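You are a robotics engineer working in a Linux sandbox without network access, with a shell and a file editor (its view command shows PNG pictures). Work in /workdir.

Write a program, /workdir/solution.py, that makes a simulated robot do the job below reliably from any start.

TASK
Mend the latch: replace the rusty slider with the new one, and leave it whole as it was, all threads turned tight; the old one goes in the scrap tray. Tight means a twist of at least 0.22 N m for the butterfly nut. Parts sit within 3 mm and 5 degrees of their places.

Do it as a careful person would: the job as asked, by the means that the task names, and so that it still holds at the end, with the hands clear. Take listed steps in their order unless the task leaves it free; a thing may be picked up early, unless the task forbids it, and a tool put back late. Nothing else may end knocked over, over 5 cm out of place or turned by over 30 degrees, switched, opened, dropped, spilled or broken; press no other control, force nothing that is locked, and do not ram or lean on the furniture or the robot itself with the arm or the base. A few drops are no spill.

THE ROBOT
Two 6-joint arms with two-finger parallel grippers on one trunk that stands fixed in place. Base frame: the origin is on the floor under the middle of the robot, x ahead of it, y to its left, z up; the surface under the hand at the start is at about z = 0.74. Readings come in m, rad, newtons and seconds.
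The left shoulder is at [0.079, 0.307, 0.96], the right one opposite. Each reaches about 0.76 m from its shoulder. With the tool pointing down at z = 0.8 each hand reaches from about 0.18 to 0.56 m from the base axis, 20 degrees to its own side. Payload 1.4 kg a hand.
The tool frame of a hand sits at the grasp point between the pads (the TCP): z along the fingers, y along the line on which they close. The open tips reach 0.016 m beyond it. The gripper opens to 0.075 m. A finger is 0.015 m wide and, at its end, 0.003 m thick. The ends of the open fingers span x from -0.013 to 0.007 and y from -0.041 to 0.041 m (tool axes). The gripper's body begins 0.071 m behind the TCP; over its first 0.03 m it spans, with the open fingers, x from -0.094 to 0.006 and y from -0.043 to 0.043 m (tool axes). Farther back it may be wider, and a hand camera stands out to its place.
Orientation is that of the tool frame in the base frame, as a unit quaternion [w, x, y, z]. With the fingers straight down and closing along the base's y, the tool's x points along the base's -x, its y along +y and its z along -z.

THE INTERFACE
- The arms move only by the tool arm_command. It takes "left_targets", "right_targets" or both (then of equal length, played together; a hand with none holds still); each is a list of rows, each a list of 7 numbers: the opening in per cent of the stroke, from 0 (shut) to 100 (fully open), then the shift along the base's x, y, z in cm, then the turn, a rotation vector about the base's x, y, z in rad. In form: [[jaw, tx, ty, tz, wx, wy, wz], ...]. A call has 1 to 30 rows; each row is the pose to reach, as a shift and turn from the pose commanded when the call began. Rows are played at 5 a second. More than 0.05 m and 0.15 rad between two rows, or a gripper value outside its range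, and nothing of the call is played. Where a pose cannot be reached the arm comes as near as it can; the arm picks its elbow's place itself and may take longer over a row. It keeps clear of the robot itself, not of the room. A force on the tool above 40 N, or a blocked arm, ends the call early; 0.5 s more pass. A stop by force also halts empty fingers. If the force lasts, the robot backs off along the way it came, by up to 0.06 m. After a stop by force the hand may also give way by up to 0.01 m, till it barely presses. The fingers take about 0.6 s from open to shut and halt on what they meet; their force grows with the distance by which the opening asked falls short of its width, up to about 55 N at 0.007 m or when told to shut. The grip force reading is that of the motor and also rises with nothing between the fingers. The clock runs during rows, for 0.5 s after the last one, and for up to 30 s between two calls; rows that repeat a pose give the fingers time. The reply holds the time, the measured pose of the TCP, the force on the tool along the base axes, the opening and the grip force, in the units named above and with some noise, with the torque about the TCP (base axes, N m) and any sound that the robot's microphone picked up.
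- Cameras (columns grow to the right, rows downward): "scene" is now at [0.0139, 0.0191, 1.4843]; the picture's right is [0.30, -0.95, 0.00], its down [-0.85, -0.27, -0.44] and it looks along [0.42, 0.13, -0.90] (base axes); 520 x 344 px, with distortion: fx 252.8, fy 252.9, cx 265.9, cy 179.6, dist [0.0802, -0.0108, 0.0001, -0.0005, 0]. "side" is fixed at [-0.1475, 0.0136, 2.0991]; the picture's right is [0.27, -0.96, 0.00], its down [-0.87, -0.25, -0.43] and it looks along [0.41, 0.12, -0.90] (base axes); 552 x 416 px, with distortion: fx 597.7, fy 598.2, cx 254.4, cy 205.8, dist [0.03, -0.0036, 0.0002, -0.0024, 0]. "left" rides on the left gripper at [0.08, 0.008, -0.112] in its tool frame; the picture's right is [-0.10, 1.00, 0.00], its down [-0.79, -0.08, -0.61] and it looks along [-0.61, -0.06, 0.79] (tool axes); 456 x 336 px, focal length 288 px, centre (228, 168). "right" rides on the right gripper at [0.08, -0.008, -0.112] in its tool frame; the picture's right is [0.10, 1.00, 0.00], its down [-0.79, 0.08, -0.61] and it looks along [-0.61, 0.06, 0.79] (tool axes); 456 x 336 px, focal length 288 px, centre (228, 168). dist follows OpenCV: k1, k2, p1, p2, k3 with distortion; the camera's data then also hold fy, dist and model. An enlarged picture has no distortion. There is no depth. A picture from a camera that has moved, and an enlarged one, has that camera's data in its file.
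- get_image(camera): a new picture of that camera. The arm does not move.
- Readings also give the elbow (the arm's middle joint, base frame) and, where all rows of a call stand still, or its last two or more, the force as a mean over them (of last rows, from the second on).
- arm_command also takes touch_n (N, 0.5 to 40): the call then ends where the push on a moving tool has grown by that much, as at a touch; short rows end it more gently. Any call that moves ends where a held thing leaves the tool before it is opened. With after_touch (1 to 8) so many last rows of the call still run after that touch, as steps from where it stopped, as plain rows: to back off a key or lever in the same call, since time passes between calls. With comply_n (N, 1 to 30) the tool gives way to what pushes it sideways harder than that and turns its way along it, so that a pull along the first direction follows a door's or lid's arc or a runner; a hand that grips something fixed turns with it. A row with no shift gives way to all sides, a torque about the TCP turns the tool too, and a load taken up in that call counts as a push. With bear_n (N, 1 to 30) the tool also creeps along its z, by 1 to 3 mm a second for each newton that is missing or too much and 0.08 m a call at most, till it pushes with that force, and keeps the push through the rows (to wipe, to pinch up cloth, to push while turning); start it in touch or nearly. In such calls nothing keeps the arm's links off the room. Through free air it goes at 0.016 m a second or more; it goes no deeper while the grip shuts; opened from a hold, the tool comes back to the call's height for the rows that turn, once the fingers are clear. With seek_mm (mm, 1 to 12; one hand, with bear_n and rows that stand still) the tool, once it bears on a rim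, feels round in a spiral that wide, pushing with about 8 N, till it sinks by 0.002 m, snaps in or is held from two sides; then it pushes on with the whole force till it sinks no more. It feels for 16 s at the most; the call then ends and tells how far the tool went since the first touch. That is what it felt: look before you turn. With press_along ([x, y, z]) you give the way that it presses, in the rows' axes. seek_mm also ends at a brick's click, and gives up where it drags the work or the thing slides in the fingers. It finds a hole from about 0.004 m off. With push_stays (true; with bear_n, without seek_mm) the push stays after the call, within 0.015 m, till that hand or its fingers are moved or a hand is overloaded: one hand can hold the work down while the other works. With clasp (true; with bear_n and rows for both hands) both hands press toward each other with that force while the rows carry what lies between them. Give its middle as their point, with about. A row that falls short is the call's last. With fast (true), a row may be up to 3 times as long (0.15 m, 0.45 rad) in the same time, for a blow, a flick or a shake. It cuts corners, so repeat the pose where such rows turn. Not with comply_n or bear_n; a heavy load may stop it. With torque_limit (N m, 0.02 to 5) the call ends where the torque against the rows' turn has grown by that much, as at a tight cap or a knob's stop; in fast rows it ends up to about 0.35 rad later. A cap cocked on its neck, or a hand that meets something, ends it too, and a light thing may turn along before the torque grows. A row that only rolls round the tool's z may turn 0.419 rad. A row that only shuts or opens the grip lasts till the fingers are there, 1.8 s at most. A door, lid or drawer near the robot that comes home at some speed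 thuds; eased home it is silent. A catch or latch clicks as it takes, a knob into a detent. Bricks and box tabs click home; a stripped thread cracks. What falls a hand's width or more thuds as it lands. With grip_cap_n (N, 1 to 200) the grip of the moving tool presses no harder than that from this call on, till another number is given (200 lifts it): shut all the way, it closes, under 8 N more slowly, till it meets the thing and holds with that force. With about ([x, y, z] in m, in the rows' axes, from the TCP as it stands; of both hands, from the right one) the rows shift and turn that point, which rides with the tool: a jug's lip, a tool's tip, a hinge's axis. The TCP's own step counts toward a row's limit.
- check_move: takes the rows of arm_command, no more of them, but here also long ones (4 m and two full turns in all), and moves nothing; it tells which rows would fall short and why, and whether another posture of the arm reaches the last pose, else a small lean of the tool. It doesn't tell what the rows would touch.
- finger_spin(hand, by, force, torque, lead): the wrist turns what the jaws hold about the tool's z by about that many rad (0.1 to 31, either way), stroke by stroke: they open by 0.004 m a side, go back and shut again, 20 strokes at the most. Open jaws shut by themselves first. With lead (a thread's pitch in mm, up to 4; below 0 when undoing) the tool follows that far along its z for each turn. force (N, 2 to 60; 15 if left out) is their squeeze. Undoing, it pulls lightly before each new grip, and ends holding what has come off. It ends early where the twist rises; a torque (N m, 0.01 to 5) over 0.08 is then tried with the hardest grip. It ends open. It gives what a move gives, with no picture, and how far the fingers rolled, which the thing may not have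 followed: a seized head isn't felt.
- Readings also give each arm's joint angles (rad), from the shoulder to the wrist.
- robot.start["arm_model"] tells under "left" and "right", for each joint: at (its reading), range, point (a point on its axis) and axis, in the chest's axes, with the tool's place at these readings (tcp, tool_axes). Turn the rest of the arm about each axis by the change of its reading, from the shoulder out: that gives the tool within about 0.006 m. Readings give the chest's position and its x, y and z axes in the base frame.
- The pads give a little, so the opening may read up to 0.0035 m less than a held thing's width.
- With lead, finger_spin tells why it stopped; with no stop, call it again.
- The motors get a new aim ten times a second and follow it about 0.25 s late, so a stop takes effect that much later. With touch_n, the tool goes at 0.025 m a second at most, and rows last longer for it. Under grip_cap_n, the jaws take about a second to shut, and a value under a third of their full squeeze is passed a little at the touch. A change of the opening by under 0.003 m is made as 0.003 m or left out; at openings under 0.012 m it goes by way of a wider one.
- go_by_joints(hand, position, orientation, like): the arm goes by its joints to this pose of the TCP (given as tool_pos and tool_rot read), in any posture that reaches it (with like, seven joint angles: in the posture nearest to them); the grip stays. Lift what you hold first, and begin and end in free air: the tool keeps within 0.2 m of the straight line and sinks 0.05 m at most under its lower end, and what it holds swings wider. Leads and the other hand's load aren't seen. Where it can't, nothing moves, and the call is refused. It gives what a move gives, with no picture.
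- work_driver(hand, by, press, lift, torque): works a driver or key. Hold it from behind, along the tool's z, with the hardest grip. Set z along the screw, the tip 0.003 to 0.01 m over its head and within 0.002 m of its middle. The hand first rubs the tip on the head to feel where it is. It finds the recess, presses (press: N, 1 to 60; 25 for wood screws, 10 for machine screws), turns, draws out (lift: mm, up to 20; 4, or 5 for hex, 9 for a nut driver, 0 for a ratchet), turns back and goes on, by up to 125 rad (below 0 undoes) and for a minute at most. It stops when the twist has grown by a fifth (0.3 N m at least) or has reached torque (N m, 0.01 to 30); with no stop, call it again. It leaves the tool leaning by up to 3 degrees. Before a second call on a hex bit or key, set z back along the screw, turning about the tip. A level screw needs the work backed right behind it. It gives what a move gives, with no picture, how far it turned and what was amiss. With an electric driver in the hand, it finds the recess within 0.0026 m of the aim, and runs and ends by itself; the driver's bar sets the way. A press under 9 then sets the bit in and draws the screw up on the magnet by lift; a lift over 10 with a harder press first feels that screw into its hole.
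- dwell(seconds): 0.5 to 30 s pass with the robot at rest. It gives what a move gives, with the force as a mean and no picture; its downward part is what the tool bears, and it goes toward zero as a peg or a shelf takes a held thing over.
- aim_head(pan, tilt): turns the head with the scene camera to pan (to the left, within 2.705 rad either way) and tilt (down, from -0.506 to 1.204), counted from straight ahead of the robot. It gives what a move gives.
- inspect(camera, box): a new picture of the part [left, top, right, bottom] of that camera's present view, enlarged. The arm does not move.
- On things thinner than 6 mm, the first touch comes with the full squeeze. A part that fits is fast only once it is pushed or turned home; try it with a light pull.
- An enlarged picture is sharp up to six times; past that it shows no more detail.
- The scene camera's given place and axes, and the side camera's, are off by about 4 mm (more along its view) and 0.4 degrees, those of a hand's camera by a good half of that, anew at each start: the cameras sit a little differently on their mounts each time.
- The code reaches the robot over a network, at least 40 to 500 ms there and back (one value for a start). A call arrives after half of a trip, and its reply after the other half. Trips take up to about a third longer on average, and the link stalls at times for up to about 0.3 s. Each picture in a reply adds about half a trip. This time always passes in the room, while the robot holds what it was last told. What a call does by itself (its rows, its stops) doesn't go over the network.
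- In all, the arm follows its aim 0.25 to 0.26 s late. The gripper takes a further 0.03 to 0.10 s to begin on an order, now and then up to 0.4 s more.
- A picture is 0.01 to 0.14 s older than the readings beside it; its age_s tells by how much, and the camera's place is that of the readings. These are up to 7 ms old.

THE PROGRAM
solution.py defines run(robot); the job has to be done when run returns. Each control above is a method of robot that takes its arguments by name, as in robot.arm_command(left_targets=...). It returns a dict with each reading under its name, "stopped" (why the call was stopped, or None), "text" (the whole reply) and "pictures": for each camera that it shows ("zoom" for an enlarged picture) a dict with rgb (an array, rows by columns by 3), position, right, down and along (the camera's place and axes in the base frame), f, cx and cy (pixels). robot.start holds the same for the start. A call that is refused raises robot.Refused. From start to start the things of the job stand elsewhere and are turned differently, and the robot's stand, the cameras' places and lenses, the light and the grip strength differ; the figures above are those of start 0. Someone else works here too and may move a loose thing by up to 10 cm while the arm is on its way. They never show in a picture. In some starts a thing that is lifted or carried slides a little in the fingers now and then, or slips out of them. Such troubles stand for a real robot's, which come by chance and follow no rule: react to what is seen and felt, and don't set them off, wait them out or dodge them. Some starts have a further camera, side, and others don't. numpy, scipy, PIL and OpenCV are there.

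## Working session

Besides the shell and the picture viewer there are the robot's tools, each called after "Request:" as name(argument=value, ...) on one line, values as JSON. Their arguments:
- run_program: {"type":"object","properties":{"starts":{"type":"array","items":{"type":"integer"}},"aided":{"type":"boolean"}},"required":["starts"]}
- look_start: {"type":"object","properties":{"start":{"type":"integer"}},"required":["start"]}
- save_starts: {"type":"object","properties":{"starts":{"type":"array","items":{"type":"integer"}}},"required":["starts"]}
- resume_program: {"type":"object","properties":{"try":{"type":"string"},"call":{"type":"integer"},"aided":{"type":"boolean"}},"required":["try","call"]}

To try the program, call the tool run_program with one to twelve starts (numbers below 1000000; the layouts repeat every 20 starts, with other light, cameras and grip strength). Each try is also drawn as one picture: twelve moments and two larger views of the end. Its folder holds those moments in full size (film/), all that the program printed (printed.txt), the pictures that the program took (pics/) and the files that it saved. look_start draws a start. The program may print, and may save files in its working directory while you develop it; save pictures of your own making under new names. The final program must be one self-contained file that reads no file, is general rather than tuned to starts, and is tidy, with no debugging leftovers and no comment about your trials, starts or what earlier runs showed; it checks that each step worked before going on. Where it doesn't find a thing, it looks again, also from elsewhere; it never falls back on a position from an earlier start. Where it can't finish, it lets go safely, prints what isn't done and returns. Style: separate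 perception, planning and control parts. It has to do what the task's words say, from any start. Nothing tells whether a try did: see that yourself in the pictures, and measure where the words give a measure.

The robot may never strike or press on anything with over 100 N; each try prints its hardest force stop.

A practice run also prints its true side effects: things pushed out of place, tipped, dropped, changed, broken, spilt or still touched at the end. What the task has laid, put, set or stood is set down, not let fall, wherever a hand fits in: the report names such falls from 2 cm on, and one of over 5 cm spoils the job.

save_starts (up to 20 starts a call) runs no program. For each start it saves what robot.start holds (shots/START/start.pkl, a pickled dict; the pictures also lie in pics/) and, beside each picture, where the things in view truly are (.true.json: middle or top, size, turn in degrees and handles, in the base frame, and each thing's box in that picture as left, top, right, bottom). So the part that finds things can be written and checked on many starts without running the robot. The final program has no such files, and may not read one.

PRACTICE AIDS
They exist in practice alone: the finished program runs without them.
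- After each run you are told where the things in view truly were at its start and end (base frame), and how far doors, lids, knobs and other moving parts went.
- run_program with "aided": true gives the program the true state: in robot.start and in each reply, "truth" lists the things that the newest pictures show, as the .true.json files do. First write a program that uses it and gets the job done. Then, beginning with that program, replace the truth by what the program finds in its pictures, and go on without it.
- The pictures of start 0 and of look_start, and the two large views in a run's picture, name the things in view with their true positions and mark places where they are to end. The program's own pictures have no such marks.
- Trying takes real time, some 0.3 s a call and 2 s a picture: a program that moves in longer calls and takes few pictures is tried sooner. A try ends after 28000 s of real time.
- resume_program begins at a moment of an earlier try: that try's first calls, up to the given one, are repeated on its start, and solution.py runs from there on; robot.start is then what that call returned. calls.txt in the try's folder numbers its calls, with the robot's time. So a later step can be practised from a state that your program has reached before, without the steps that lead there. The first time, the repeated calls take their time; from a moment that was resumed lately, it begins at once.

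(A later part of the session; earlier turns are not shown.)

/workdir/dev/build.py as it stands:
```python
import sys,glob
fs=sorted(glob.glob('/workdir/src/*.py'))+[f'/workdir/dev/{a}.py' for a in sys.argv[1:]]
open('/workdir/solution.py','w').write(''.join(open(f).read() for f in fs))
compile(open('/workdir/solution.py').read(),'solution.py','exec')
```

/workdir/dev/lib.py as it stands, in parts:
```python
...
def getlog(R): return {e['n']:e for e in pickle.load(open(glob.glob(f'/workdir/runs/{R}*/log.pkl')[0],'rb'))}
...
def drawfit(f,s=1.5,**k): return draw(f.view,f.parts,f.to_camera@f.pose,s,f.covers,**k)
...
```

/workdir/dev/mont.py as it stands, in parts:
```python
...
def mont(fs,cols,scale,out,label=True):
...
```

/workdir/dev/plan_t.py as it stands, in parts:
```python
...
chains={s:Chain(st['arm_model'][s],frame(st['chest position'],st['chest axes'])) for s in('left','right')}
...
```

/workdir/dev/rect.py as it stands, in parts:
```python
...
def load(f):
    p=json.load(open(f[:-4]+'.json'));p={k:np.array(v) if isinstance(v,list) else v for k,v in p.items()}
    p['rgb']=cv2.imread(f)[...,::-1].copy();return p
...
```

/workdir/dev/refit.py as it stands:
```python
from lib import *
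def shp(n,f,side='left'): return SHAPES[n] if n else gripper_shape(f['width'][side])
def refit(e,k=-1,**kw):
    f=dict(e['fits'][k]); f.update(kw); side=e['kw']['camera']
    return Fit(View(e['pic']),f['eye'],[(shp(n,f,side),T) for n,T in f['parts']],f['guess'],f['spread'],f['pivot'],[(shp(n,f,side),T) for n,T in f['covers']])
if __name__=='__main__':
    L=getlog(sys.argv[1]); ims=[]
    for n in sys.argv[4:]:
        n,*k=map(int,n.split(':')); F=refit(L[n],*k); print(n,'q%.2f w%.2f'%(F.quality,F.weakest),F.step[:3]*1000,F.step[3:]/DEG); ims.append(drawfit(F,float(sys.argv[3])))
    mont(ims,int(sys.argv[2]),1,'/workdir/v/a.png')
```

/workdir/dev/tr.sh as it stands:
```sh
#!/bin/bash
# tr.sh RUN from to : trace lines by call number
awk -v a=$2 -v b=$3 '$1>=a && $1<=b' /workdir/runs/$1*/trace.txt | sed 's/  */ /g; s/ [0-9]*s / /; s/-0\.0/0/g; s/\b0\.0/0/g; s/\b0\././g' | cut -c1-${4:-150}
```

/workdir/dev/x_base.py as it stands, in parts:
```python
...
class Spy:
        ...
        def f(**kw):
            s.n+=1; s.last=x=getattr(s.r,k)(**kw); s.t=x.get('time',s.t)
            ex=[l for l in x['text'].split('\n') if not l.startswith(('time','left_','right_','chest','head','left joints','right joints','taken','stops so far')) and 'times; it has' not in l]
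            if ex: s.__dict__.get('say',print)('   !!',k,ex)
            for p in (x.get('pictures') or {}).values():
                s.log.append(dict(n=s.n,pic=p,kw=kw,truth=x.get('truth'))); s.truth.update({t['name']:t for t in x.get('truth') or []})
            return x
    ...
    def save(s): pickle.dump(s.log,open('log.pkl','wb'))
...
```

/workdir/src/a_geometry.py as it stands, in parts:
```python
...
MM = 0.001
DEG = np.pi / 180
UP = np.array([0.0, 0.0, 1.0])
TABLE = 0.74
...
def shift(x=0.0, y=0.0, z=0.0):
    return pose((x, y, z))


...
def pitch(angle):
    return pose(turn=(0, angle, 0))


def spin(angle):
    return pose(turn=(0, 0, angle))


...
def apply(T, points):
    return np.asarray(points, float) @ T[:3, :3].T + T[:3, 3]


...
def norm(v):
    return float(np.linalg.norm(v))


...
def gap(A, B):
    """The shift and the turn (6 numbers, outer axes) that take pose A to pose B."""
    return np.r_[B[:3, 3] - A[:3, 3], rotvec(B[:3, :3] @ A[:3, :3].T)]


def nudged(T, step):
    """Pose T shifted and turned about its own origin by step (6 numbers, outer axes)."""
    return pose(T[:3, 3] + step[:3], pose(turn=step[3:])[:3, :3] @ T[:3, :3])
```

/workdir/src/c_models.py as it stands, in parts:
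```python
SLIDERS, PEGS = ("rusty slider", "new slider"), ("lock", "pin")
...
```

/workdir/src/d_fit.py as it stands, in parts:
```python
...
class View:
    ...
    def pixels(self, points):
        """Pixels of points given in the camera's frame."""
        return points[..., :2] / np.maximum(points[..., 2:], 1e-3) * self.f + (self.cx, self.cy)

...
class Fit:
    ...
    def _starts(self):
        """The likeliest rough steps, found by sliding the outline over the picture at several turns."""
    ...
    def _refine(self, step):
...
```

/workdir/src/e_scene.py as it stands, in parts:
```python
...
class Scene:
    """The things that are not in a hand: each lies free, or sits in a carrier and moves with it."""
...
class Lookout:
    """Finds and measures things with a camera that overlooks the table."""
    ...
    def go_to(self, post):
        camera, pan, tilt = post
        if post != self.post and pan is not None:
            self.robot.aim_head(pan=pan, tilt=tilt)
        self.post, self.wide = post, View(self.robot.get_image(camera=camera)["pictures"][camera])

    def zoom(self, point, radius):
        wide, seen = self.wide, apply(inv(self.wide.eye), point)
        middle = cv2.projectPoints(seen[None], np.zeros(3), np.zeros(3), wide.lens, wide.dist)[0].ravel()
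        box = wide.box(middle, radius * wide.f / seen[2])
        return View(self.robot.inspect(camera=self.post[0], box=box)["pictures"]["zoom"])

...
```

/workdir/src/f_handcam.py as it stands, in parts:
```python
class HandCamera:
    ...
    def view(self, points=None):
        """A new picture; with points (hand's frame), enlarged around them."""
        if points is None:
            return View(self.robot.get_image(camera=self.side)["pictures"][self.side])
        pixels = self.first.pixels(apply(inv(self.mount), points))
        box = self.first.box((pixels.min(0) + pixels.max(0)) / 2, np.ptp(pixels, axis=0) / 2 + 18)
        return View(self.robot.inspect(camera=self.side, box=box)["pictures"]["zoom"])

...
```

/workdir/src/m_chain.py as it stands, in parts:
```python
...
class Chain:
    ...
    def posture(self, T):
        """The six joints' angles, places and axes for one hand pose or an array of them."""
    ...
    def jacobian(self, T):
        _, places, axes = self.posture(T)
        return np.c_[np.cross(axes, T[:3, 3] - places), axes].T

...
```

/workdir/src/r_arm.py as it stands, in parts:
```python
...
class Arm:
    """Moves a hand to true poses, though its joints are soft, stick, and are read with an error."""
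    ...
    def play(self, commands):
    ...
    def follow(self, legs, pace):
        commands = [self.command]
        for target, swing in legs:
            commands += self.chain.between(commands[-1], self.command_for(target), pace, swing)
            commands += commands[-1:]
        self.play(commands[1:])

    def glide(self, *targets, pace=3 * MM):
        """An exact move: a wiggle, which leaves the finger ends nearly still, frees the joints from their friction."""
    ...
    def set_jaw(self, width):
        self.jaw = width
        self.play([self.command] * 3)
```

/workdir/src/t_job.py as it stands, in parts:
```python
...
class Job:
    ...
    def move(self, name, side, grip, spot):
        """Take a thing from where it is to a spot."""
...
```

View /workdir/v/a.png

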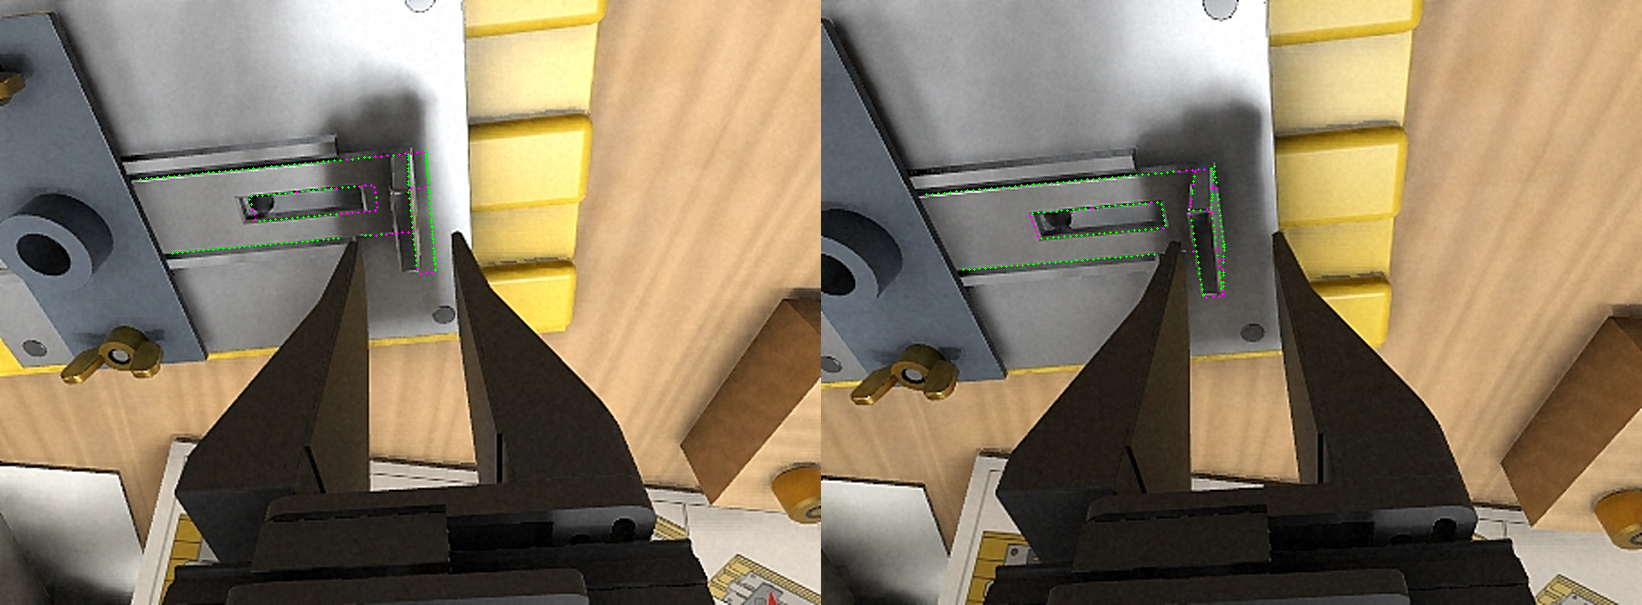

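```bash
cd /workdir/dev && cat > t.py <<'E'
from refit import *
L=getlog('021_start48')
for n in (176,180,190,204):
    F=refit(L[n]); print(n,[s[0]*1000 for s in F._starts()])
    for x in (-8,-6,-4,-2,-1,0,1,2,4,5,6):
        s,q,w,c=F._refine(np.r_[x*MM,np.zeros(5)]); print('   ',x,'%.1f q%.3f w%.3f n%d'%(s[0]*1000,q,w,c))
E
python3 t.py
```

```text
176 [np.float64(0.5832742732957074), np.float64(-5.297325504587914)]
    -8 -5.4 q0.648 w0.610 n246
    -6 -5.4 q0.648 w0.610 n246
    -4 -5.4 q0.648 w0.610 n246
    -2 -0.6 q0.616 w0.560 n239
    -1 -0.6 q0.607 w0.532 n240
    0 -0.2 q0.586 w0.470 n240
    1 0.2 q0.585 w0.475 n238
    2 0.3 q0.591 w0.487 n238
    4 5.9 q0.466 w0.206 n232
    5 6.8 q0.533 w0.360 n230
    6 6.8 q0.535 w0.361 n230
180 [np.float64(4.464426470869945), np.float64(0.0)]
    -8 -9.7 q0.454 w0.257 n226
    -6 -9.7 q0.457 w0.260 n227
    -4 -3.2 q0.419 w0.148 n249
    -2 -0.2 q0.470 w0.273 n244
    -1 -0.2 q0.470 w0.273 n244
    0 -0.2 q0.470 w0.273 n244
    1 -0.2 q0.470 w0.273 n244
    2 4.9 q0.623 w0.538 n241
    4 4.9 q0.623 w0.538 n241
    5 4.9 q0.623 w0.538 n241
    6 4.9 q0.623 w0.538 n241
190 [np.float64(-0.5838920332476558), np.float64(-5.303047784631191)]
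    -8 -5.6 q0.641 w0.624 n246
    -6 -5.6 q0.641 w0.624 n246
    -4 -5.6 q0.641 w0.624 n246
    -2 -0.9 q0.645 w0.585 n239
    -1 -0.9 q0.645 w0.590 n239
    0 -0.8 q0.628 w0.546 n240
    1 -0.7 q0.614 w0.518 n240
    2 -0.6 q0.608 w0.510 n240
    4 5.3 q0.497 w0.266 n234
    5 6.3 q0.503 w0.286 n232
    6 6.3 q0.504 w0.288 n232
204 [np.float64(0.0), np.float64(-4.076501155162201), np.float64(5.871679754907257)]
    -8 -6.3 q0.510 w0.318 n219
    -6 -4.4 q0.636 w0.607 n249
    -4 -4.4 q0.636 w0.607 n249
    -2 0.1 q0.631 w0.583 n239
    -1 0.1 q0.631 w0.581 n239
    0 0.1 q0.615 w0.545 n238
    1 1.1 q0.585 w0.475 n239
    2 1.3 q0.602 w0.495 n238
    4 1.3 q0.601 w0.495 n238
    5 6.0 q0.522 w0.327 n230
    6 6.0 q0.523 w0.326 n230
```

```bash
cd /workdir/dev && cat > t.py <<'E'
from refit import *
ims=[]
for R,ns in (('021_start48',(180,194,165)),('021_start46',None),('021_start50',None)):
    L=getlog(R)
    if ns is None: ns=[n for n,e in L.items() if e.get('fits') and e['fits'][-1]['who']=='locate' and e['fits'][-1]['parts'][0][0] in SLIDERS][1:7:2]
    for n in ns:
        F=refit(L[n]); T=F.to_camera@F.pose; c=F.view.pixels(apply(T,np.array([-85,0,15])*MM))
        for im in (cv2.resize(F.view.rgb[...,::-1],None,fx=3.5,fy=3.5,interpolation=cv2.INTER_CUBIC),drawfit(F,3.5)):
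            ims.append(cv2.getRectSubPix(im,(420,420),tuple(c*3.5)))
mont(ims,6,.7,'/workdir/v/a.png')
E
python3 t.py; grep -h "w2[0-9]\.\|w3[0-9]\.\|w1[0-9]\." ../runs/021_start48/trace.txt | awk '{print $3,$NF}' | sort | uniq -c | sort -rn | head -20
```

```text
     24 settle w23.1
     16 nut w36.9
     12 settle w14.4
      8 insert_peg w14.4
      7 settle w22.8
      7 insert_peg w23.1
      6 settle w39.9
      6 settle w25.8
      5 settle w26.4
      5 grasp w25.8
      4 settle w31.8
      4 draw_peg w23.1
      4 draw_peg w14.4
      3 push_home w23.1
      3 push_home w14.4
      2 settle w29.4
      2 push_home snap
      2 insert_peg w22.8
      2 grasp w39.9
      2 grasp w31.8
```

View /workdir/v/a.png

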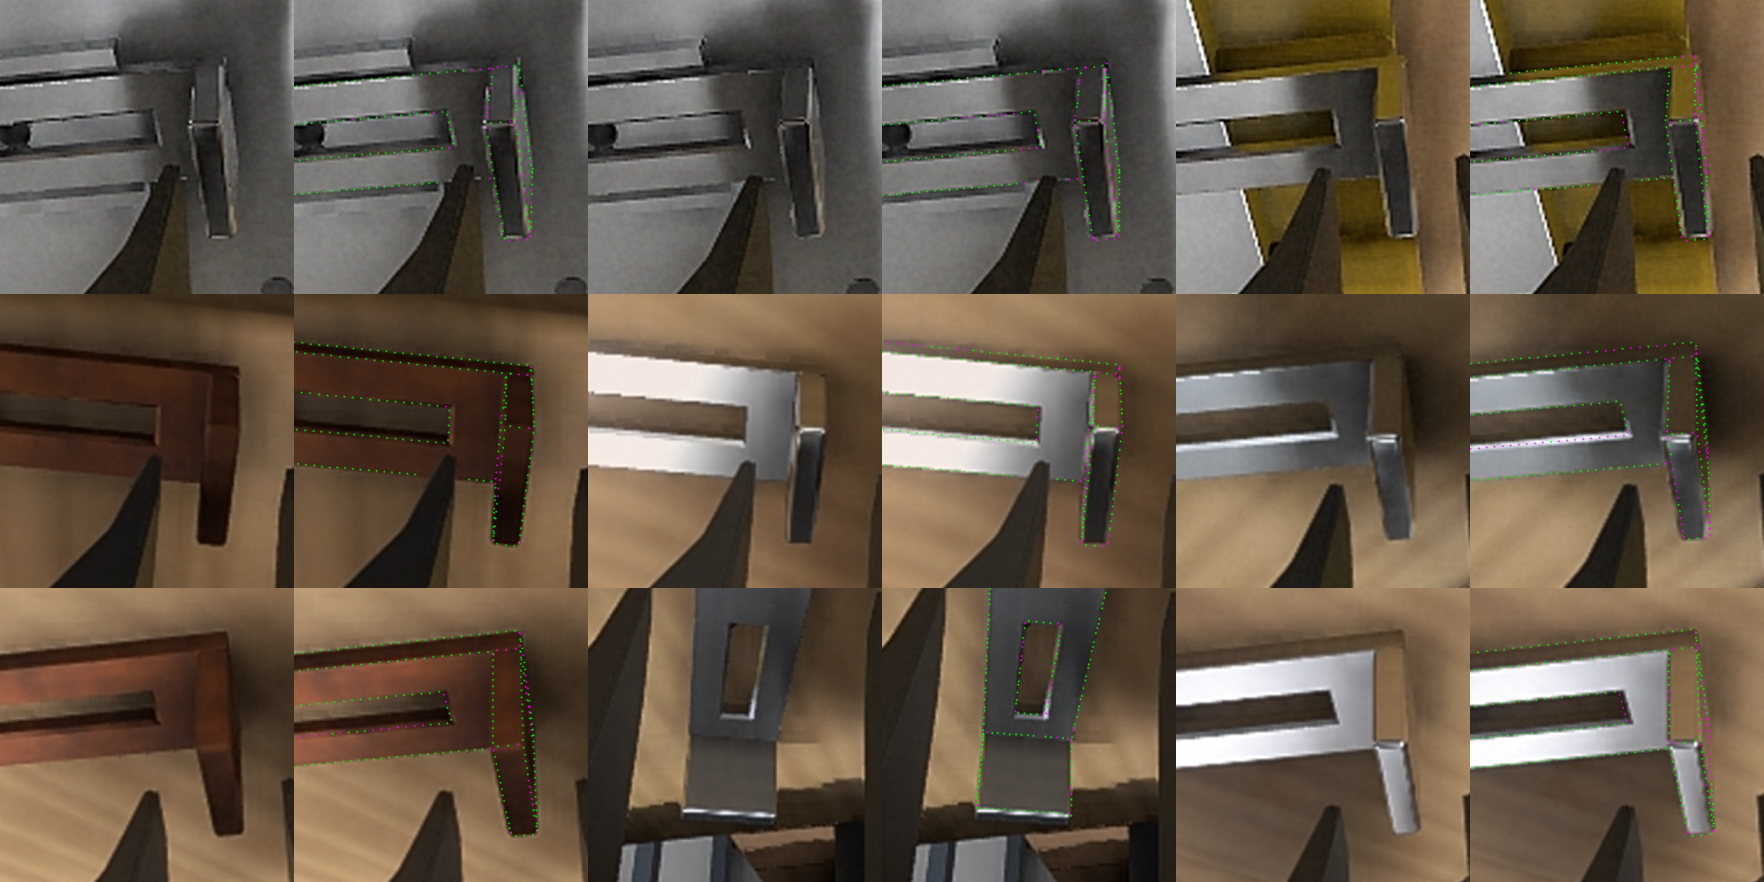

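```bash
cd /workdir && dev/tr.sh 021_start40 21 83 110
```

```text
21 examine new slider .65 [415 -12 740] [0 0 33]
21 MOVE lock left w24/0/0 holder [26 0 5] 120
23 travel left [360 205 836] off [.7 .7 6.6][-.6 -.5 .7] trim [0 0 0][0 0 0]
24 fit locate plate q0.58 w0.55 n1289 [6.1 -6.6 -2.4][-1.0 -1.0 -1.4]
25 settle z65 off [.5 -.3 .8][-.1 .1 .1] F [0 -0 0] w40.0 
26 fit locate plate q0.60 w0.55 n1334 [-.1 .5 .3][-.1 0 .1]
27 grasp z48 off [-2.6 1.7 -1.2][.3 .2 -.1] F [0 0 -1] w40.0 
28 settle z48 off [-.9 .9 .7][-.1 .1 .1] F [2 -1 -1] w40.0 
29 settle z48 off [-1.4 .8 -1.7][.3 .2 0] F [-1 0 -1] w40.0 
30 settle z48 off [1.4 -.8 -.4][-.1 -.1 0] F [0 0 -1] w40.0 
32 !! arm_command ['heard: pop']
32 draw_peg z60 off [-.7 .3 -2.2][-.1 .1 -.1] F [-1 -0 0] w23.0 heard: pop
34 draw_peg z93 off [-2.2 0 -3.0][0 .6 .1] F [1 0 -1] w23.0 
35 fit in_fingers lock q0.58 w0.50 n238 [1.1 -.2 -.4][-.3 -1.1 0]
36 fit locate plate q0.62 w0.59 n1058 [0 -.4 .3][0 0 -.1]
38 travel left [460 530 831] off [.6 .9 4.1][.7 -.3 -.7] trim [.2 -.4 .3][0 -.1 -.1]
39 fit locate holder q0.70 w0.62 n262 [-1.9 3.9 1.4][1.0 -.1 .3]
40 settle z82 off [-1.5 .7 -4.6][-.1 .5 0] F [-2 -1 -1] w23.0 
41 settle z82 off [-2.2 -2.1 -1.9][0 .4 -.1] F [1 2 -1] w23.0 
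42 settle z82 off [-.1 -.3 -.4][-.1 .1 .1] F [-1 0 -2] w23.0 
43 fit in_fingers lock q0.61 w0.61 n238 [.4 -.1 -.7][0 .3 0]
44 fit locate holder q0.69 w0.65 n266 [.1 -1.4 .4][.1 .1 -.6]
45 settle z81 off [-1.5 .3 -1.2][-.1 .2 0] F [-5 -4 -2] w23.0 
46 settle z81 off [-1.1 -1.1 -2.7][-.2 .3 0] F [0 -1 -3] w23.0 
47 settle z81 off [1.3 1.5 1.3][.3 0 0] F [-0 -0 -2] w23.0 
48 settle z81 off [1.7 1.4 4.1][.2 -.5 .2] F [-0 -1 -1] w23.0 
49 insert_peg z73 off [.9 -2.5 4.4][-.3 -.5 -.3] F [-1 -0 -1] w23.0 
50 settle z83 off [-.1 -2.1 -1.1][-.3 .3 -.3] F [-1 -1 -2] w23.0 
51 settle z83 off [-.7 -.4 -1.1][.1 .2 .1] F [-2 -2 -2] w23.0 
52 fit in_fingers lock q0.61 w0.61 n238 [.1 0 -.1][0 0 0]
53 fit locate holder q0.70 w0.64 n261 [-.4 .1 .3][0 .1 0]
54 settle z81 off [-.3 .8 .3][0 .1 .3] F [-3 -3 -2] w23.0 
55 settle z81 off [-1.5 1.0 .2][-.2 -.3 0] F [-2 -2 -2] w23.0 
56 settle z81 off [1.1 -.9 1.1][.1 -.2 -.2] F [0 -1 -1] w23.0 
57 settle z81 off [-.5 1.0 -4.0][0 -.1 -.2] F [1 0 -2] w23.0 
58 insert_peg z73 off [.3 .4 3.3][-.1 .1 .3] F [0 0 -2] w23.0 
59 settle z83 off [1.0 1.0 3.9][-.1 -.1 0] F [-1 -1 -2] w23.0 
60 settle z83 off [-.8 -1.9 -2.0][.1 .1 .1] F [-1 -1 -2] w23.0 
61 settle z83 off [-.5 -.6 -3.4][-.3 .4 .1] F [-4 -2 -2] w23.0 
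62 settle z83 off [1.0 .1 4.3][.4 -.4 0] F [2 0 -2] w23.0 
63 fit in_fingers lock q0.60 w0.57 n238 [.1 0 -.1][0 0 0]
64 fit locate holder q0.71 w0.68 n271 [.5 -1.1 -.4][0 0 -.3]
65 settle z82 off [-.5 1.5 1.5][-.2 .2 -.1] F [3 3 -1] w23.0 
66 settle z82 off [-.9 -1.5 -.5][-.2 .2 -.1] F [-0 -0 -1] w23.0 
67 settle z82 off [.6 .3 -2.6][0 0 .2] F [-2 -1 -2] w23.0 
68 settle z82 off [-2.1 -.3 -1.4][.1 .3 0] F [-1 -1 -2] w23.0 
69 insert_peg z73 off [1.4 -.7 4.9][-.1 -.5 -.1] F [-1 -1 -2] w23.0 
70 settle z83 off [3.8 1.1 5.2][.1 -.8 -.3] F [2 0 -1] w23.0 
71 settle z83 off [-1.8 -.7 -.2][.1 .2 .1] F [2 2 -1] w23.0 
72 fit in_fingers lock q0.62 w0.60 n238 [0 0 0][-.1 0 0]
73 fit locate holder q0.68 w0.63 n265 [0 .2 .6][.1 -.1 0]
74 settle z82 off [-.6 -.5 -.8][.1 0 .1] F [0 -0 -2] w23.0 
75 settle z82 off [.1 .4 -.8][-.1 .2 .1] F [3 2 -1] w23.0 
76 settle z82 off [.7 1.4 .2][.2 .1 0] F [3 2 -1] w23.0 
77 settle z82 off [-.4 -.3 -2.7][-.2 .1 .2] F [3 2 -2] w23.0 
78 insert_peg z73 off [-.4 -.1 .3][.2 0 -.1] F [3 3 -1] w23.0 
80 insert_peg z41 off [.6 -.3 1.8][-.1 -.3 -.2] F [2 1 -2] w23.0 
83 MOVED [('lock', [.464, .527, .811], 119.0, 1)]
83 MOVE pin left w15/0/0 holder [-26 0 21] 0
```

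```bash
cd /workdir && dev/tr.sh 021_start46 264 330 110
```

```text
264 MOVE lock left w24/0/-30 plate [40 0 10] 0
265 travel left [576 477 833] off [-1.5 .5 4.4][.2 .1 -.3] trim [.7 .8 .5][-.1 -.2 0]
266 fit locate holder q0.59 w0.58 n237 [-1.9 2.2 0][1.3 -.6 .9]
267 settle z60 off [.3 -.7 -.8][-.2 .2 .1] F [2 0 1] w39.7 
268 fit locate holder q0.60 w0.58 n262 [0 .4 1.0][.2 .1 .1]
269 grasp z45 off [.8 -.1 1.8][-.2 -.2 -.1] F [-2 -0 -0] w39.7 
270 settle z45 off [.8 1.2 .8][0 -.4 .1] F [-3 -1 1] w39.7 
271 settle z45 off [2.0 -.6 1.2][.1 -.3 -.3] F [3 2 -1] w39.7 
272 settle z45 off [.4 .8 .9][-.2 -.2 .1] F [-1 0 0] w39.7 
274 draw_peg z58 off [-7.1 -2.5 -8.8][-.6 1.5 .1] F [-3 -1 -2] w23.0 
275 draw_peg z68 off [-7.1 -3.3 -10.0][-.6 1.6 .1] F [-1 -1 -1] w23.0 
276 draw_peg z80 off [-6.9 -3.0 -10.4][-.6 1.8 .1] F [0 -0 -2] w23.0 
277 draw_peg z94 off [-7.0 -4.0 -10.4][-.8 1.8 .3] F [-6 -2 -2] w23.0 
277 TROUBLE the lock does not come out
277 FREE_HANDS
280 travel left [98 516 990] off [-.4 -1.0 -1.9][.4 .1 0] trim [-1.0 .4 -.6][0 .1 .1]
280 SURVEY
288 examine plate .65 [473 207 740] [-0 -0 -101]
289 examine tray .58 [495 -226 740] [0 0 -5]
290 examine first leaflet .78 [722 420 740] [0 0 -3]
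291 examine second leaflet .67 [763 -93 740] [0 0 180]
292 examine holder .75 [537 476 740] [0 0 -0]
292 MOVE lock left w24/0/-30 plate [40 0 10] 0
294 travel left [465 164 839] off [-.5 3.1 -.4][.9 -.2 .7] trim [-1.0 .4 -.6][0 .1 .1]
295 fit locate plate q0.68 w0.62 n852 [-.5 -4.7 1.1][-1.8 .9 -.6]
296 settle z90 off [-4.5 1.3 -4.6][.5 1.1 .1] F [-2 0 -2] w23.0 
297 settle z90 off [-.2 1.6 -1.7][.2 -.2 .3] F [-4 0 -2] w23.0 
298 fit in_fingers lock q0.63 w0.56 n267 [1.6 .5 -1.3][-.1 -.7 .1]
299 fit locate plate q0.69 w0.63 n800 [.5 1.1 .1][0 0 .2]
300 settle z88 off [-.9 -1.0 -.5][.2 .2 -.1] F [-0 1 -2] w23.0 
301 settle z88 off [1.0 .1 -.5][.1 .1 .1] F [1 1 -2] w23.0 
302 settle z88 off [-.5 -.1 -1.1][.1 .1 .1] F [-0 1 -2] w23.0 
303 settle z88 off [-.3 -.7 -1.4][0 -.2 -.2] F [-2 -1 -1] w23.0 
304 insert_peg z80 off [1.2 -.6 4.8][-.5 -.2 .1] F [2 -0 1] w23.0 
305 settle z90 off [.7 .6 .7][-.1 .1 .2] F [-0 0 -1] w23.0 
306 fit in_fingers lock q0.63 w0.57 n267 [.2 0 -.3][0 .2 0]
307 fit locate plate q0.69 w0.62 n808 [.3 .8 .1][0 0 .1]
308 settle z89 off [1.2 1.6 .5][0 -.3 0] F [-3 -0 -1] w23.0 
309 settle z89 off [-1.6 -1.2 0][-.1 .3 -.2] F [-3 0 -2] w23.0 
310 settle z89 off [1.3 0 2.4][0 -.2 0] F [6 -0 -1] w23.0 
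311 settle z89 off [-1.7 -1.0 -1.5][0 .4 -.2] F [-2 1 -2] w23.0 
312 insert_peg z80 off [1.0 -1.5 4.3][-.4 -.3 .1] F [-3 1 -1] w23.0 
313 settle z90 off [.6 .6 1.1][0 0 .2] F [3 0 -2] w23.0 
314 fit in_fingers lock q0.63 w0.56 n268 [0 0 -.1][0 0 0]
315 fit locate plate q0.68 w0.63 n826 [-.1 -.7 -.1][0 0 0]
316 settle z89 off [-.4 .5 -.5][.2 -.1 -.1] F [-4 0 -2] w23.0 
317 settle z89 off [.2 -.3 -.4][0 -.3 -.1] F [-2 1 -2] w23.0 
318 insert_peg z80 off [2.1 -.6 4.6][-.7 -.3 .1] F [3 -1 2] w23.0 
319 settle z90 off [.4 -.5 -.7][-.2 .1 0] F [0 -1 -2] w23.0 
320 fit in_fingers lock q0.63 w0.56 n268 [0 0 0][0 0 0]
321 fit locate plate q0.68 w0.62 n812 [-.4 -.3 .1][0 .1 0]
322 settle z89 off [-.7 .5 -.4][0 .2 0] F [-1 -0 -2] w23.0 
323 settle z89 off [.2 -1.0 1.0][0 0 -.1] F [-2 0 -2] w23.0 
324 settle z89 off [-.8 -.1 -.2][0 .3 .1] F [0 0 -1] w23.0 
325 insert_peg z80 off [1.8 -1.2 4.4][-.5 -.5 .1] F [-2 -0 0] w23.0 
326 settle z90 off [1.0 .1 1.2][0 -.1 .2] F [2 0 -2] w23.0 
327 fit in_fingers lock q0.63 w0.56 n267 [0 0 -.1][0 .1 0]
328 fit locate plate q0.69 w0.63 n811 [.3 .2 -.3][0 -.1 0]
329 settle z89 off [-.1 -.1 .2][.1 -.1 -.1] F [-0 -1 -2] w23.0 
330 insert_peg z80 off [1.9 -1.3 5.0][-.5 -.4 .2] F [0 -0 -0] w23.0 
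```

```bash
cd /workdir && cat > dev/x11.py <<'E'


def run(robot):
    arm=Arm(robot,'left'); ch=arm.chain; rng=np.random.default_rng(0); D=[]
    def q(T): return ch.posture(T)[0]
    for r,lean in ((.33,0),(.45,0),(.55,-30)):
        T=shift(*ch.base)@spin(55*DEG)@shift(r,0,TABLE+.11)@spin(-20*DEG)@pitch(lean*DEG)
        arm.follow([(T,True)],30*MM); J=ch.jacobian(T)
        ws=Arm.WIGGLES@J.T; k=np.linalg.norm(ws[:,:3],axis=1).argmin(); w=ws[k]; cap=min(1,.027/norm(w[3:])); W=Arm.WIGGLES[k]
        e=[]
        for s in (1,-1):
            arm.play([nudged(T,w*s*a) for a in (2,4,4,*np.linspace(4,0,10))]); e.append(q(arm.read)-q(T))
        print('r',r,'W',W*1000,'cap %.2f'%cap,'tip',w[:3]*1000,'band',np.abs(e[0]-e[1])*500,'mid',(e[0]+e[1])*500)
        prof={'A':np.linspace(2.6,.8,11)*cap,'B':np.linspace(2.6,.2,15)*cap,'C':2.7*cap*.87**np.arange(17),'D':2.2*.8**np.arange(9)}
        for name,p in prof.items():
            E=[];G=[]
            for i in range(6):
                off=J@(np.abs(W)*2*rng.choice((-1,1),6)); off*=min(1,.05/norm(off[3:]))
                sizes=p*(-1)**(np.arange(len(p))+i)
                if name=='D': sizes=np.repeat(sizes,2)
                try: arm.play([nudged(T,off)]*2+[nudged(T,w*a) for a in sizes]+[T])
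                except Trouble as t: print(str(t)[:80]); break
                E.append(q(arm.read)-q(T)); G.append(gap(T,arm.read)[:3])
            if E: print(' ',name,'mean',np.mean(E,0)*1000,'sd',np.std(E,0)*1000,'tip sd',np.std(G,0)*1000)
E
python3 dev/build.py x_base x11
```

```text
(no output)
```

Request:
run_program(starts=[40,46], aided=true)

```text
start 40: the program ran to its end; ended at 369 s after 81 calls; force stops 0; side effects: none; picture: runs/022_start40/film.png
truly, at the start (base frame, m): latch plate middle [0.374, 0.243, 0.759], turned -103.0 degrees; slider middle [0.419, -0.013, 0.757], turned 32.0 degrees; latch cover middle [0.365, 0.204, 0.775], turned -103.0 degrees; stop pin middle [0.38, 0.27, 0.765], turned -103.0 degrees; butterfly nut middle [0.314, 0.216, 0.78], turned -103.0 degrees; butterfly nut middle [0.416, 0.192, 0.78], turned -103.0 degrees; cylinder lock middle [0.365, 0.204, 0.776], turned -103.0 degrees; rusty slider middle [0.369, 0.224, 0.775], turned -103.0 degrees; scrap top [0.405, -0.169, 0.744], turned -93.0 degrees; scrap tray middle [0.405, -0.169, 0.752], turned -93.0 degrees; lock holder middle [0.44, 0.53, 0.76], turned -90.0 degrees; latch leaflet middle [0.618, 0.461, 0.873], turned -91.0 degrees; radio leaflet middle [0.659, -0.04, 0.873], turned 90.0 degrees
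truly, at the end (base frame, m): latch plate middle [0.374, 0.243, 0.759], turned -103.0 degrees; slider middle [0.419, -0.013, 0.757], turned 32.0 degrees; latch cover middle [0.365, 0.204, 0.775], turned -103.0 degrees; stop pin middle [0.38, 0.27, 0.765], turned -103.0 degrees; butterfly nut middle [0.314, 0.216, 0.78], turned -103.0 degrees; butterfly nut middle [0.416, 0.192, 0.78], turned -103.0 degrees; cylinder lock middle [0.365, 0.204, 0.776], turned -103.0 degrees; rusty slider middle [0.369, 0.224, 0.775], turned -103.0 degrees; scrap top [0.405, -0.169, 0.744], turned -93.0 degrees; lock holder middle [0.44, 0.53, 0.76], turned -90.0 degrees; scrap tray middle [0.405, -0.169, 0.752], turned -93.0 degrees; latch leaflet middle [0.618, 0.461, 0.873], turned -91.0 degrees; radio leaflet middle [0.659, -0.04, 0.873], turned 90.0 degrees
r 0.33 W [  7.  16. -19.  13. -12.   9.] cap 1.00 tip [ 1.   0.9 -0.9] band [ 4.5 15.8  9.7  8.3  8.2  5.9] mid [ 0.8  3.4  2.7 -1.9 -0.7  1.7]
  A mean [0.4 1.4 0.7 1.7 1.5 0.2] sd [1.8 2.8 4.1 2.7 1.8 1.4] tip sd [0.5 0.7 0.7]
  B mean [ 1.4  3.6 -0.4  1.5 -0.3 -0.1] sd [0.4 2.6 3.2 2.5 1.6 1.5] tip sd [0.3 0.6 0.8]
  C mean [ 0.9  2.7 -0.4  1.7 -0.5  1.1] sd [1.2 1.4 1.3 2.2 1.  2.1] tip sd [0.4 0.2 0.5]
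  D mean [ 1.3  4.9  0.5 -0.2 -0.9 -0.4] sd [1.  1.9 1.5 1.7 0.5 1.9] tip sd [0.4 0.7 0.6]
r 0.45 W [  7. -16.  19. -13. -12.   9.] cap 1.00 tip [-0.5  0.3  2.2] band [ 4.  15.2  5.2  6.  10.3  8.7] mid [ 1.7  4.1 -1.   2.3 -2.3  1.3]
  A mean [1.3 7.3 0.  1.9 0.9 1.2] sd [0.9 2.8 7.8 5.  1.3 1.4] tip sd [0.5 0.7 1.1]
  B mean [ 2.   3.3  0.8  0.6 -0.3 -0.1] sd [1.2 3.9 5.9 4.3 1.4 1. ] tip sd [0.7 0.6 2. ]
  C mean [ 2.4  5.6 -4.7  4.7 -1.4  0.4] sd [1.  4.4 8.4 5.2 1.  1.5] tip sd [0.5 0.7 1.7]
  D mean [ 1.3  1.   4.1 -0.9 -0.2  1.6] sd [ 0.5  4.  11.2  5.9  2.5  1.3] tip sd [1.3 1.3 2.5]
r 0.55 W [  7.  16. -19.  13. -12.   9.] cap 1.00 tip [-0.9  1.  -3. ] band [ 3.5 22.9 16.7 13.6  5.3 10.6] mid [ 0.3  0.4  5.4  0.4 -0.3 -1.3]
  A mean [0.5 3.6 1.7 0.6 0.4 1.5] sd [1.1 3.5 2.4 2.3 2.  2.4] tip sd [0.7 0.6 1.9]
  B mean [ 0.3  4.3 -1.8  4.3 -0.5  0.8] sd [0.9 2.5 3.7 3.3 1.4 1.1] tip sd [0.5 0.8 1.5]
  C mean [ 1.4  3.6 -1.6  3.6 -1.1  0.1] sd [0.9 2.6 4.6 3.8 1.2 1.6] tip sd [0.5 0.6 1.1]
  D mean [ 0.6  3.4  2.  -0.4 -0.6 -0.3] sd [1.1 3.8 3.3 3.9 0.6 1.7] tip sd [0.8 0.9 2.1]

start 46: the program ran to its end; ended at 359 s after 81 calls; force stops 0; side effects: none; picture: runs/022_start46/film.png
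truly, at the start (base frame, m): latch plate middle [0.468, 0.21, 0.759], turned -101.0 degrees; slider middle [0.522, -0.048, 0.757], turned 25.0 degrees; latch cover middle [0.461, 0.171, 0.775], turned -101.0 degrees; stop pin middle [0.474, 0.238, 0.765], turned -101.0 degrees; butterfly nut middle [0.41, 0.181, 0.78], turned -101.0 degrees; butterfly nut middle [0.512, 0.161, 0.78], turned -101.0 degrees; cylinder lock middle [0.461, 0.171, 0.776], turned -101.0 degrees; rusty slider middle [0.465, 0.19, 0.775], turned -101.0 degrees; scrap top [0.492, -0.224, 0.744], turned -95.0 degrees; scrap tray middle [0.492, -0.224, 0.752], turned -95.0 degrees; lock holder middle [0.54, 0.48, 0.76], turned -90.0 degrees
truly, at the end (base frame, m): latch plate middle [0.468, 0.21, 0.759], turned -101.0 degrees; slider middle [0.522, -0.048, 0.757], turned 25.0 degrees; latch cover middle [0.461, 0.171, 0.775], turned -101.0 degrees; stop pin middle [0.474, 0.238, 0.765], turned -101.0 degrees; butterfly nut middle [0.41, 0.181, 0.78], turned -101.0 degrees; butterfly nut middle [0.512, 0.161, 0.78], turned -101.0 degrees; cylinder lock middle [0.461, 0.171, 0.776], turned -101.0 degrees; rusty slider middle [0.465, 0.19, 0.775], turned -101.0 degrees; scrap top [0.492, -0.224, 0.744], turned -95.0 degrees; lock holder middle [0.54, 0.48, 0.76], turned -90.0 degrees; scrap tray middle [0.492, -0.224, 0.752], turned -95.0 degrees
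r 0.33 W [  7.  16. -19.  13. -12.   9.] cap 1.00 tip [ 1.   0.9 -0.9] band [ 3.1 15.5 10.2 10.3  9.9  8.5] mid [ 3.7  4.6 -2.5  4.3 -4.   0.1]
  A mean [-0.3  2.4  0.1  1.3  1.   0.3] sd [1.3 1.5 2.3 1.8 0.9 2.7] tip sd [0.4 0.4 0.4]
  B mean [-0.4  2.1  0.2  1.6  1.5  2.1] sd [1.  2.4 1.3 2.3 1.3 0.6] tip sd [0.2 0.2 0.9]
  C mean [-0.3  1.5  0.2  1.   1.5  2.1] sd [1.5 2.5 3.2 2.8 1.1 2.2] tip sd [0.6 0.4 0.4]
  D mean [ 0.6  0.7 -0.6  1.   0.8  0.7] sd [1.4 2.2 3.4 3.7 1.7 2.2] tip sd [0.3 0.9 0.3]
r 0.45 W [  7. -16.  19. -13. -12.   9.] cap 1.00 tip [-0.5  0.3  2.2] band [ 5.  23.5 16.2 13.  11.   5.4] mid [ 0.7  7.9 -2.8  4.7 -1.6  0.1]
  A mean [ 0.7  3.  -0.1  2.1 -0.1  0.9] sd [2.2 1.7 4.7 3.4 1.8 1.3] tip sd [1.  0.3 1.3]
  B mean [-0.6  4.4 -2.2  1.7  2.   0.9] sd [1.  3.3 2.9 1.  1.3 1.1] tip sd [0.6 0.8 1.5]
  C mean [-0.3  4.5 -0.3  1.5  1.2  0.8] sd [0.5 2.3 2.5 1.5 1.1 1.1] tip sd [0.2 0.6 1.1]
  D mean [ 1.2  5.6  1.7 -0.6 -0.1  0.2] sd [1.3 3.7 7.7 6.5 1.1 2.2] tip sd [0.5 0.9 1.9]
r 0.55 W [  7.  16. -19.  13. -12.   9.] cap 1.00 tip [-0.9  1.  -3. ] band [ 5.5 19.9 13.3 13.3  9.8  6.4] mid [-0.8  3.   2.8 -1.1  2.1  0.5]
  A mean [-1.3  2.7  2.5 -0.9 -0.   2.5] sd [1.9 1.8 4.2 2.9 2.6 1.3] tip sd [1.2 0.7 1.5]
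  B mean [-0.2  1.2  1.6  1.2 -0.8  0.8] sd [0.7 2.1 4.1 4.5 1.6 1.3] tip sd [0.1 0.5 1.4]
  C mean [-0.1  1.8  2.4  0.5 -0.7  0.9] sd [0.9 2.9 5.1 3.9 0.8 1.6] tip sd [0.4 0.5 1.2]
  D mean [-0.6  2.   1.5 -0.6  0.7  1.1] sd [0.9 3.9 4.7 4.8 1.2 1.3] tip sd [0.4 0.9 1.4]
```

```bash
cd /workdir/dev && cat > t.py <<'E'
from plan_t import *
import re
# weight of pegs from the sag at the end of draw_peg
for R in sorted(glob.glob('/workdir/runs/021_*')):
    FX=pickle.load(open(R+'/fix.pkl','rb')); name=None; prev=None
    L=open(R+'/trace.txt').read().split('\n')
    for i,l in enumerate(L):
        if ' MOVE ' in l: name=l.split()[3]
        if 'draw_peg' in l and 'in_fingers' in L[i+1]:
            n=int(l.split()[0]); fx=next(f for f in FX if f['n']>n); T=fx['read']
            off=np.array([float(x) for x in re.findall(r'-?\d+\.\d',l.split('off')[1].split('F')[0])])*np.r_[[MM]*3,[DEG]*3]
            J=chains['left'].jacobian(T); per=J@(J.T@np.r_[-UP,0,0,0]/Arm.STIFFNESS)
            print(R[-2:],name,(off[:3]*1000),per[:3]*1000,'W %.2f'%(off[:3]@per[:3]/(per[:3]@per[:3])),'by turn %.2f'%(off[3:]@per[3:]/(per[3:]@per[3:])))
E
python3 t.py | sort -k2,2
```

```text
40 lock [-2.2 -0.  -3. ] [-1.5 -0.  -1.8] W 1.56 by turn 1.51
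40 lock [-2.2 -0.4 -5.9] [-1.8 -0.4 -3.4] W 1.62 by turn 1.17
42 lock [ 0.   1.3 -3.9] [-0.9  0.2 -2.9] W 1.25 by turn 0.97
42 lock [-0.6 -0.2 -2. ] [-1.1 -0.  -2.3] W 0.81 by turn 0.92
46 lock [-2.4  2.3 -5.4] [-1.3  1.2 -2.9] W 1.86 by turn 1.37
48 lock [-2.8  2.  -5.8] [-2.4  1.4 -3.4] W 1.53 by turn 1.70
50 lock [ 0.  -1.8 -4.3] [ 0.1 -0.4 -2.7] W 1.65 by turn 3.24
50 lock [-2.3  1.  -1.7] [-0.9 -0.3 -1.1] W 1.67 by turn 2.48
54 lock [-0.6 -0.4 -3.4] [-1.4 -0.5 -3. ] W 1.00 by turn 1.23
54 lock [-1.8  0.7 -1.6] [-1.8 -0.2 -1.4] W 1.01 by turn 1.33
40 pin [-1.1 -0.2 -0. ] [-0.5 -0.7 -2.7] W 0.09 by turn 0.55
40 pin [0.5 0.7 0. ] [-1.9 -0.3 -1.8] W -0.16 by turn 0.00
42 pin [-0.9 -0.5 -2.3] [-0.4 -0.4 -2.4] W 1.02 by turn 1.45
42 pin [-2.2  0.8 -1.5] [-1.4 -0.2 -1.9] W 1.04 by turn 0.21
46 pin [-0.1 -0.  -1.4] [-1.2 -0.7 -2.9] W 0.40 by turn 0.00
46 pin [-1.6 -0.3 -1.3] [-1.8 -1.6 -3.9] W 0.40 by turn 0.42
48 pin [ 1.3 -0.1  1.1] [-1.4  1.2 -2.9] W -0.44 by turn -0.11
48 pin [ 1.6 -0.1  1.3] [-1.8 -1.7 -4.1] W -0.35 by turn -0.29
50 pin [ 0.7 -0.1  0. ] [-1.2 -0.6 -1.1] W -0.26 by turn -0.39
50 pin [-0.1 -0.2 -0.5] [ 0.1 -0.6 -2.3] W 0.22 by turn 0.00
54 pin [ 0.9 -0.5 -0.4] [-0.4 -0.9 -2.5] W 0.14 by turn -0.31
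54 pin [1.5 0.4 0.2] [-1.9 -0.7 -1.5] W -0.54 by turn -0.38
```

```bash
cd /workdir && dev/tr.sh 021_start40 142 156 260; dev/tr.sh 021_start40 205 216 120; ls runs/021_start40 runs/021_start40/film; grep -n "^15[0-4]\b" runs/021_start40/calls.txt | cut -c1-300
```

```text
142 MOVED [('rusty slider', [.331, .567, .81], 49.0, 1)]
142 MOVE rusty slider left w6/-90/-20 tray [-5 0 4] 180
144 travel left [259 490 799] off [3.1 1.5 2.7][.6 -.1 .2] trim [.7 -.8 .6][0 -.1 0]
145 fit locate rusty slider q0.67 w0.47 n395 [1.8 -3.1 -2.5][.1 -.6 .3]
146 settle z38 off [-.6 -1.3 -.3][-.2 .2 0] F [1 1 -0] w25.8 
147 fit locate rusty slider q0.66 w0.50 n356 [.7 .7 -.5][-.1 -.1 .1]
148 grasp z11 off [.5 -2.2 2.8][-.3 -.4 -.2] F [-2 -2 3] w25.5 
149 settle z11 off [-.1 -1.2 3.0][-.4 -.2 0] F [-1 0 4] w25.5 
150 settle z11 off [0 -1.3 2.8][0 0 -.1] F [-1 -0 5] w25.5 
151 settle z11 off [.9 -1.3 2.3][-.3 -.2 .5] F [-3 -1 9] w25.5 
152 settle z11 off [.4 -.8 2.1][-.3 0 -.1] F [-3 -4 10] w25.5 
153 !! arm_command ['stopped in row 1 (left hand): the force on the tool passed its limit at 40 N (the readings are from after the stop); the commanded pose is now the measured one']
153 TROUBLE the left arm stopped: stopped in row 1 (left hand): the force on the tool passed its limit at 40 N (the readings are from after the stop); the commanded pose is now the measured one
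153 FREE_HANDS
205 examine new slider .65 [415 -12 740] [0 0 33]
205 MOVE rusty slider left w6/-90/-20 tray [-5 0 4] 180
206 travel left [264 489 799] off [-4.3 -4.9 -12.5][-.3 .2 -.2] trim [.5 -3.0 -11.5][-.3 -.5 -.8]
207 fit locate rusty slider q0.69 w0.53 n339 [.1 .2 .3][-.6 0 -.7]
208 settle z38 off [0 -3.9 -13.9][-.4 -.1 -1.2] F [1 2 -1] w25.8 
209 settle z38 off [.7 .3 -1.0][-.2 -.3 0] F [-0 -0 -0] w25.8 
210 fit locate rusty slider q0.65 w0.44 n362 [-.1 .2 .2][0 0 .2]
211 grasp z11 off [.3 -1.4 3.8][0 -.4 0] F [-2 -1 5] w25.5 
212 settle z11 off [-.1 -1.0 3.7][0 -.2 0] F [-2 -2 5] w25.5 
213 settle z11 off [1.0 -1.0 3.7][-.5 .1 .5] F [-1 0 8] w25.5 
214 settle z11 off [.1 -.2 3.4][-.3 -.2 .2] F [-0 -1 9] w25.5 
215 settle z11 off [.7 -.8 2.9][0 -.5 -.1] F [-3 -2 14] w25.5 
runs/021_start40:
calls.txt
film
film.png
fix.pkl
log.pkl
pics
printed.txt
solution.py
trace.txt

runs/021_start40/film:
00_0s.png
01_43s.png
02_98s.png
03_148s.png
04_248s.png
05_341s.png
06_517s.png
07_678s.png
08_844s.png
09_992s.png
10_1231s.png
11_1368s.png
150:150 468.2 s arm_command
151:151 471.9 s arm_command
152:152 475.5 s arm_command
153:153 477.1 s arm_command
154:154 478.5 s arm_command
```

```bash
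cd /workdir && python3 -c "
import cv2
a=cv2.imread('runs/021_start40/film/06_517s.png'); print(a.shape)
cv2.imwrite('v/a.png',cv2.resize(a,None,fx=1.6,fy=1.6,interpolation=cv2.INTER_CUBIC))"
```

```text
(400, 640, 3)
```

View /workdir/v/a.png

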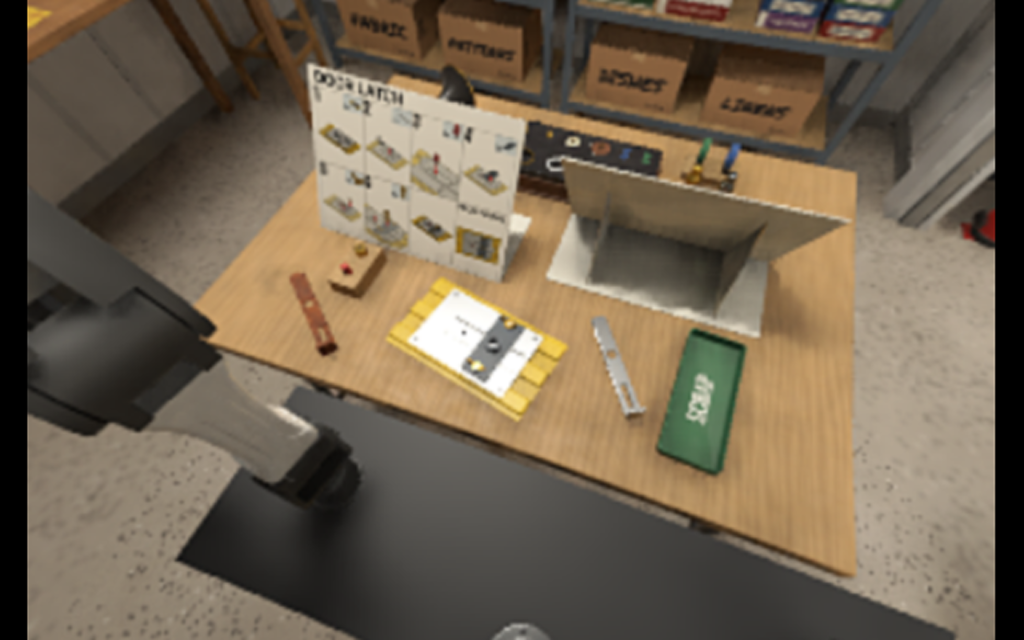

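```bash
cd /workdir && cat > dev/x11.py <<'E'


def run(robot):
    robot=Spy(robot); arm=Arm(robot,'left'); ch=arm.chain; lo=Lookout(robot,Scene())
    def at(z): return shift(.262,.488,TABLE+z*MM)@spin(-40*DEG)@pitch(-20*DEG)
    arm.jaw=.026
    arm.follow([(at(70),True)],30*MM)
    lo.go_to(('scene',.9,1.1))
    try:
        for z in (50,30,22,16,10):
            arm.glide(at(z)); print(z,gap(at(z),arm.pose)[:3]*1000,arm.force,arm.width)
            if z in(50,16): lo.zoom((.21,.48,TABLE+.1),.13)
            arm.set_jaw(.004); print('  shut',gap(at(z),arm.pose)[:3]*1000,arm.force,arm.width)
            if z in(50,16): lo.zoom((.21,.48,TABLE+.1),.13)
            arm.set_jaw(.026)
    except Trouble as t: print(t,arm.force,arm.torque); lo.zoom((.21,.48,TABLE+.1),.13)
    arm.set_jaw(.026); arm.move(at(100))
    T=shift(.33,.2,TABLE+.25)@spin(20*DEG)@pitch(20*DEG)
    arm.follow([(at(250),False),(T,True)],30*MM); lo.go_to(('scene',.5,.9))
    for j in (0,.075): arm.set_jaw(j); lo.zoom(apply(T,(0,0,.1)),.12)
    print([e['n'] for e in robot.log if 'box' in e['kw']]); robot.save()
E
python3 dev/build.py x_base x11
```

```text
(no output)
```

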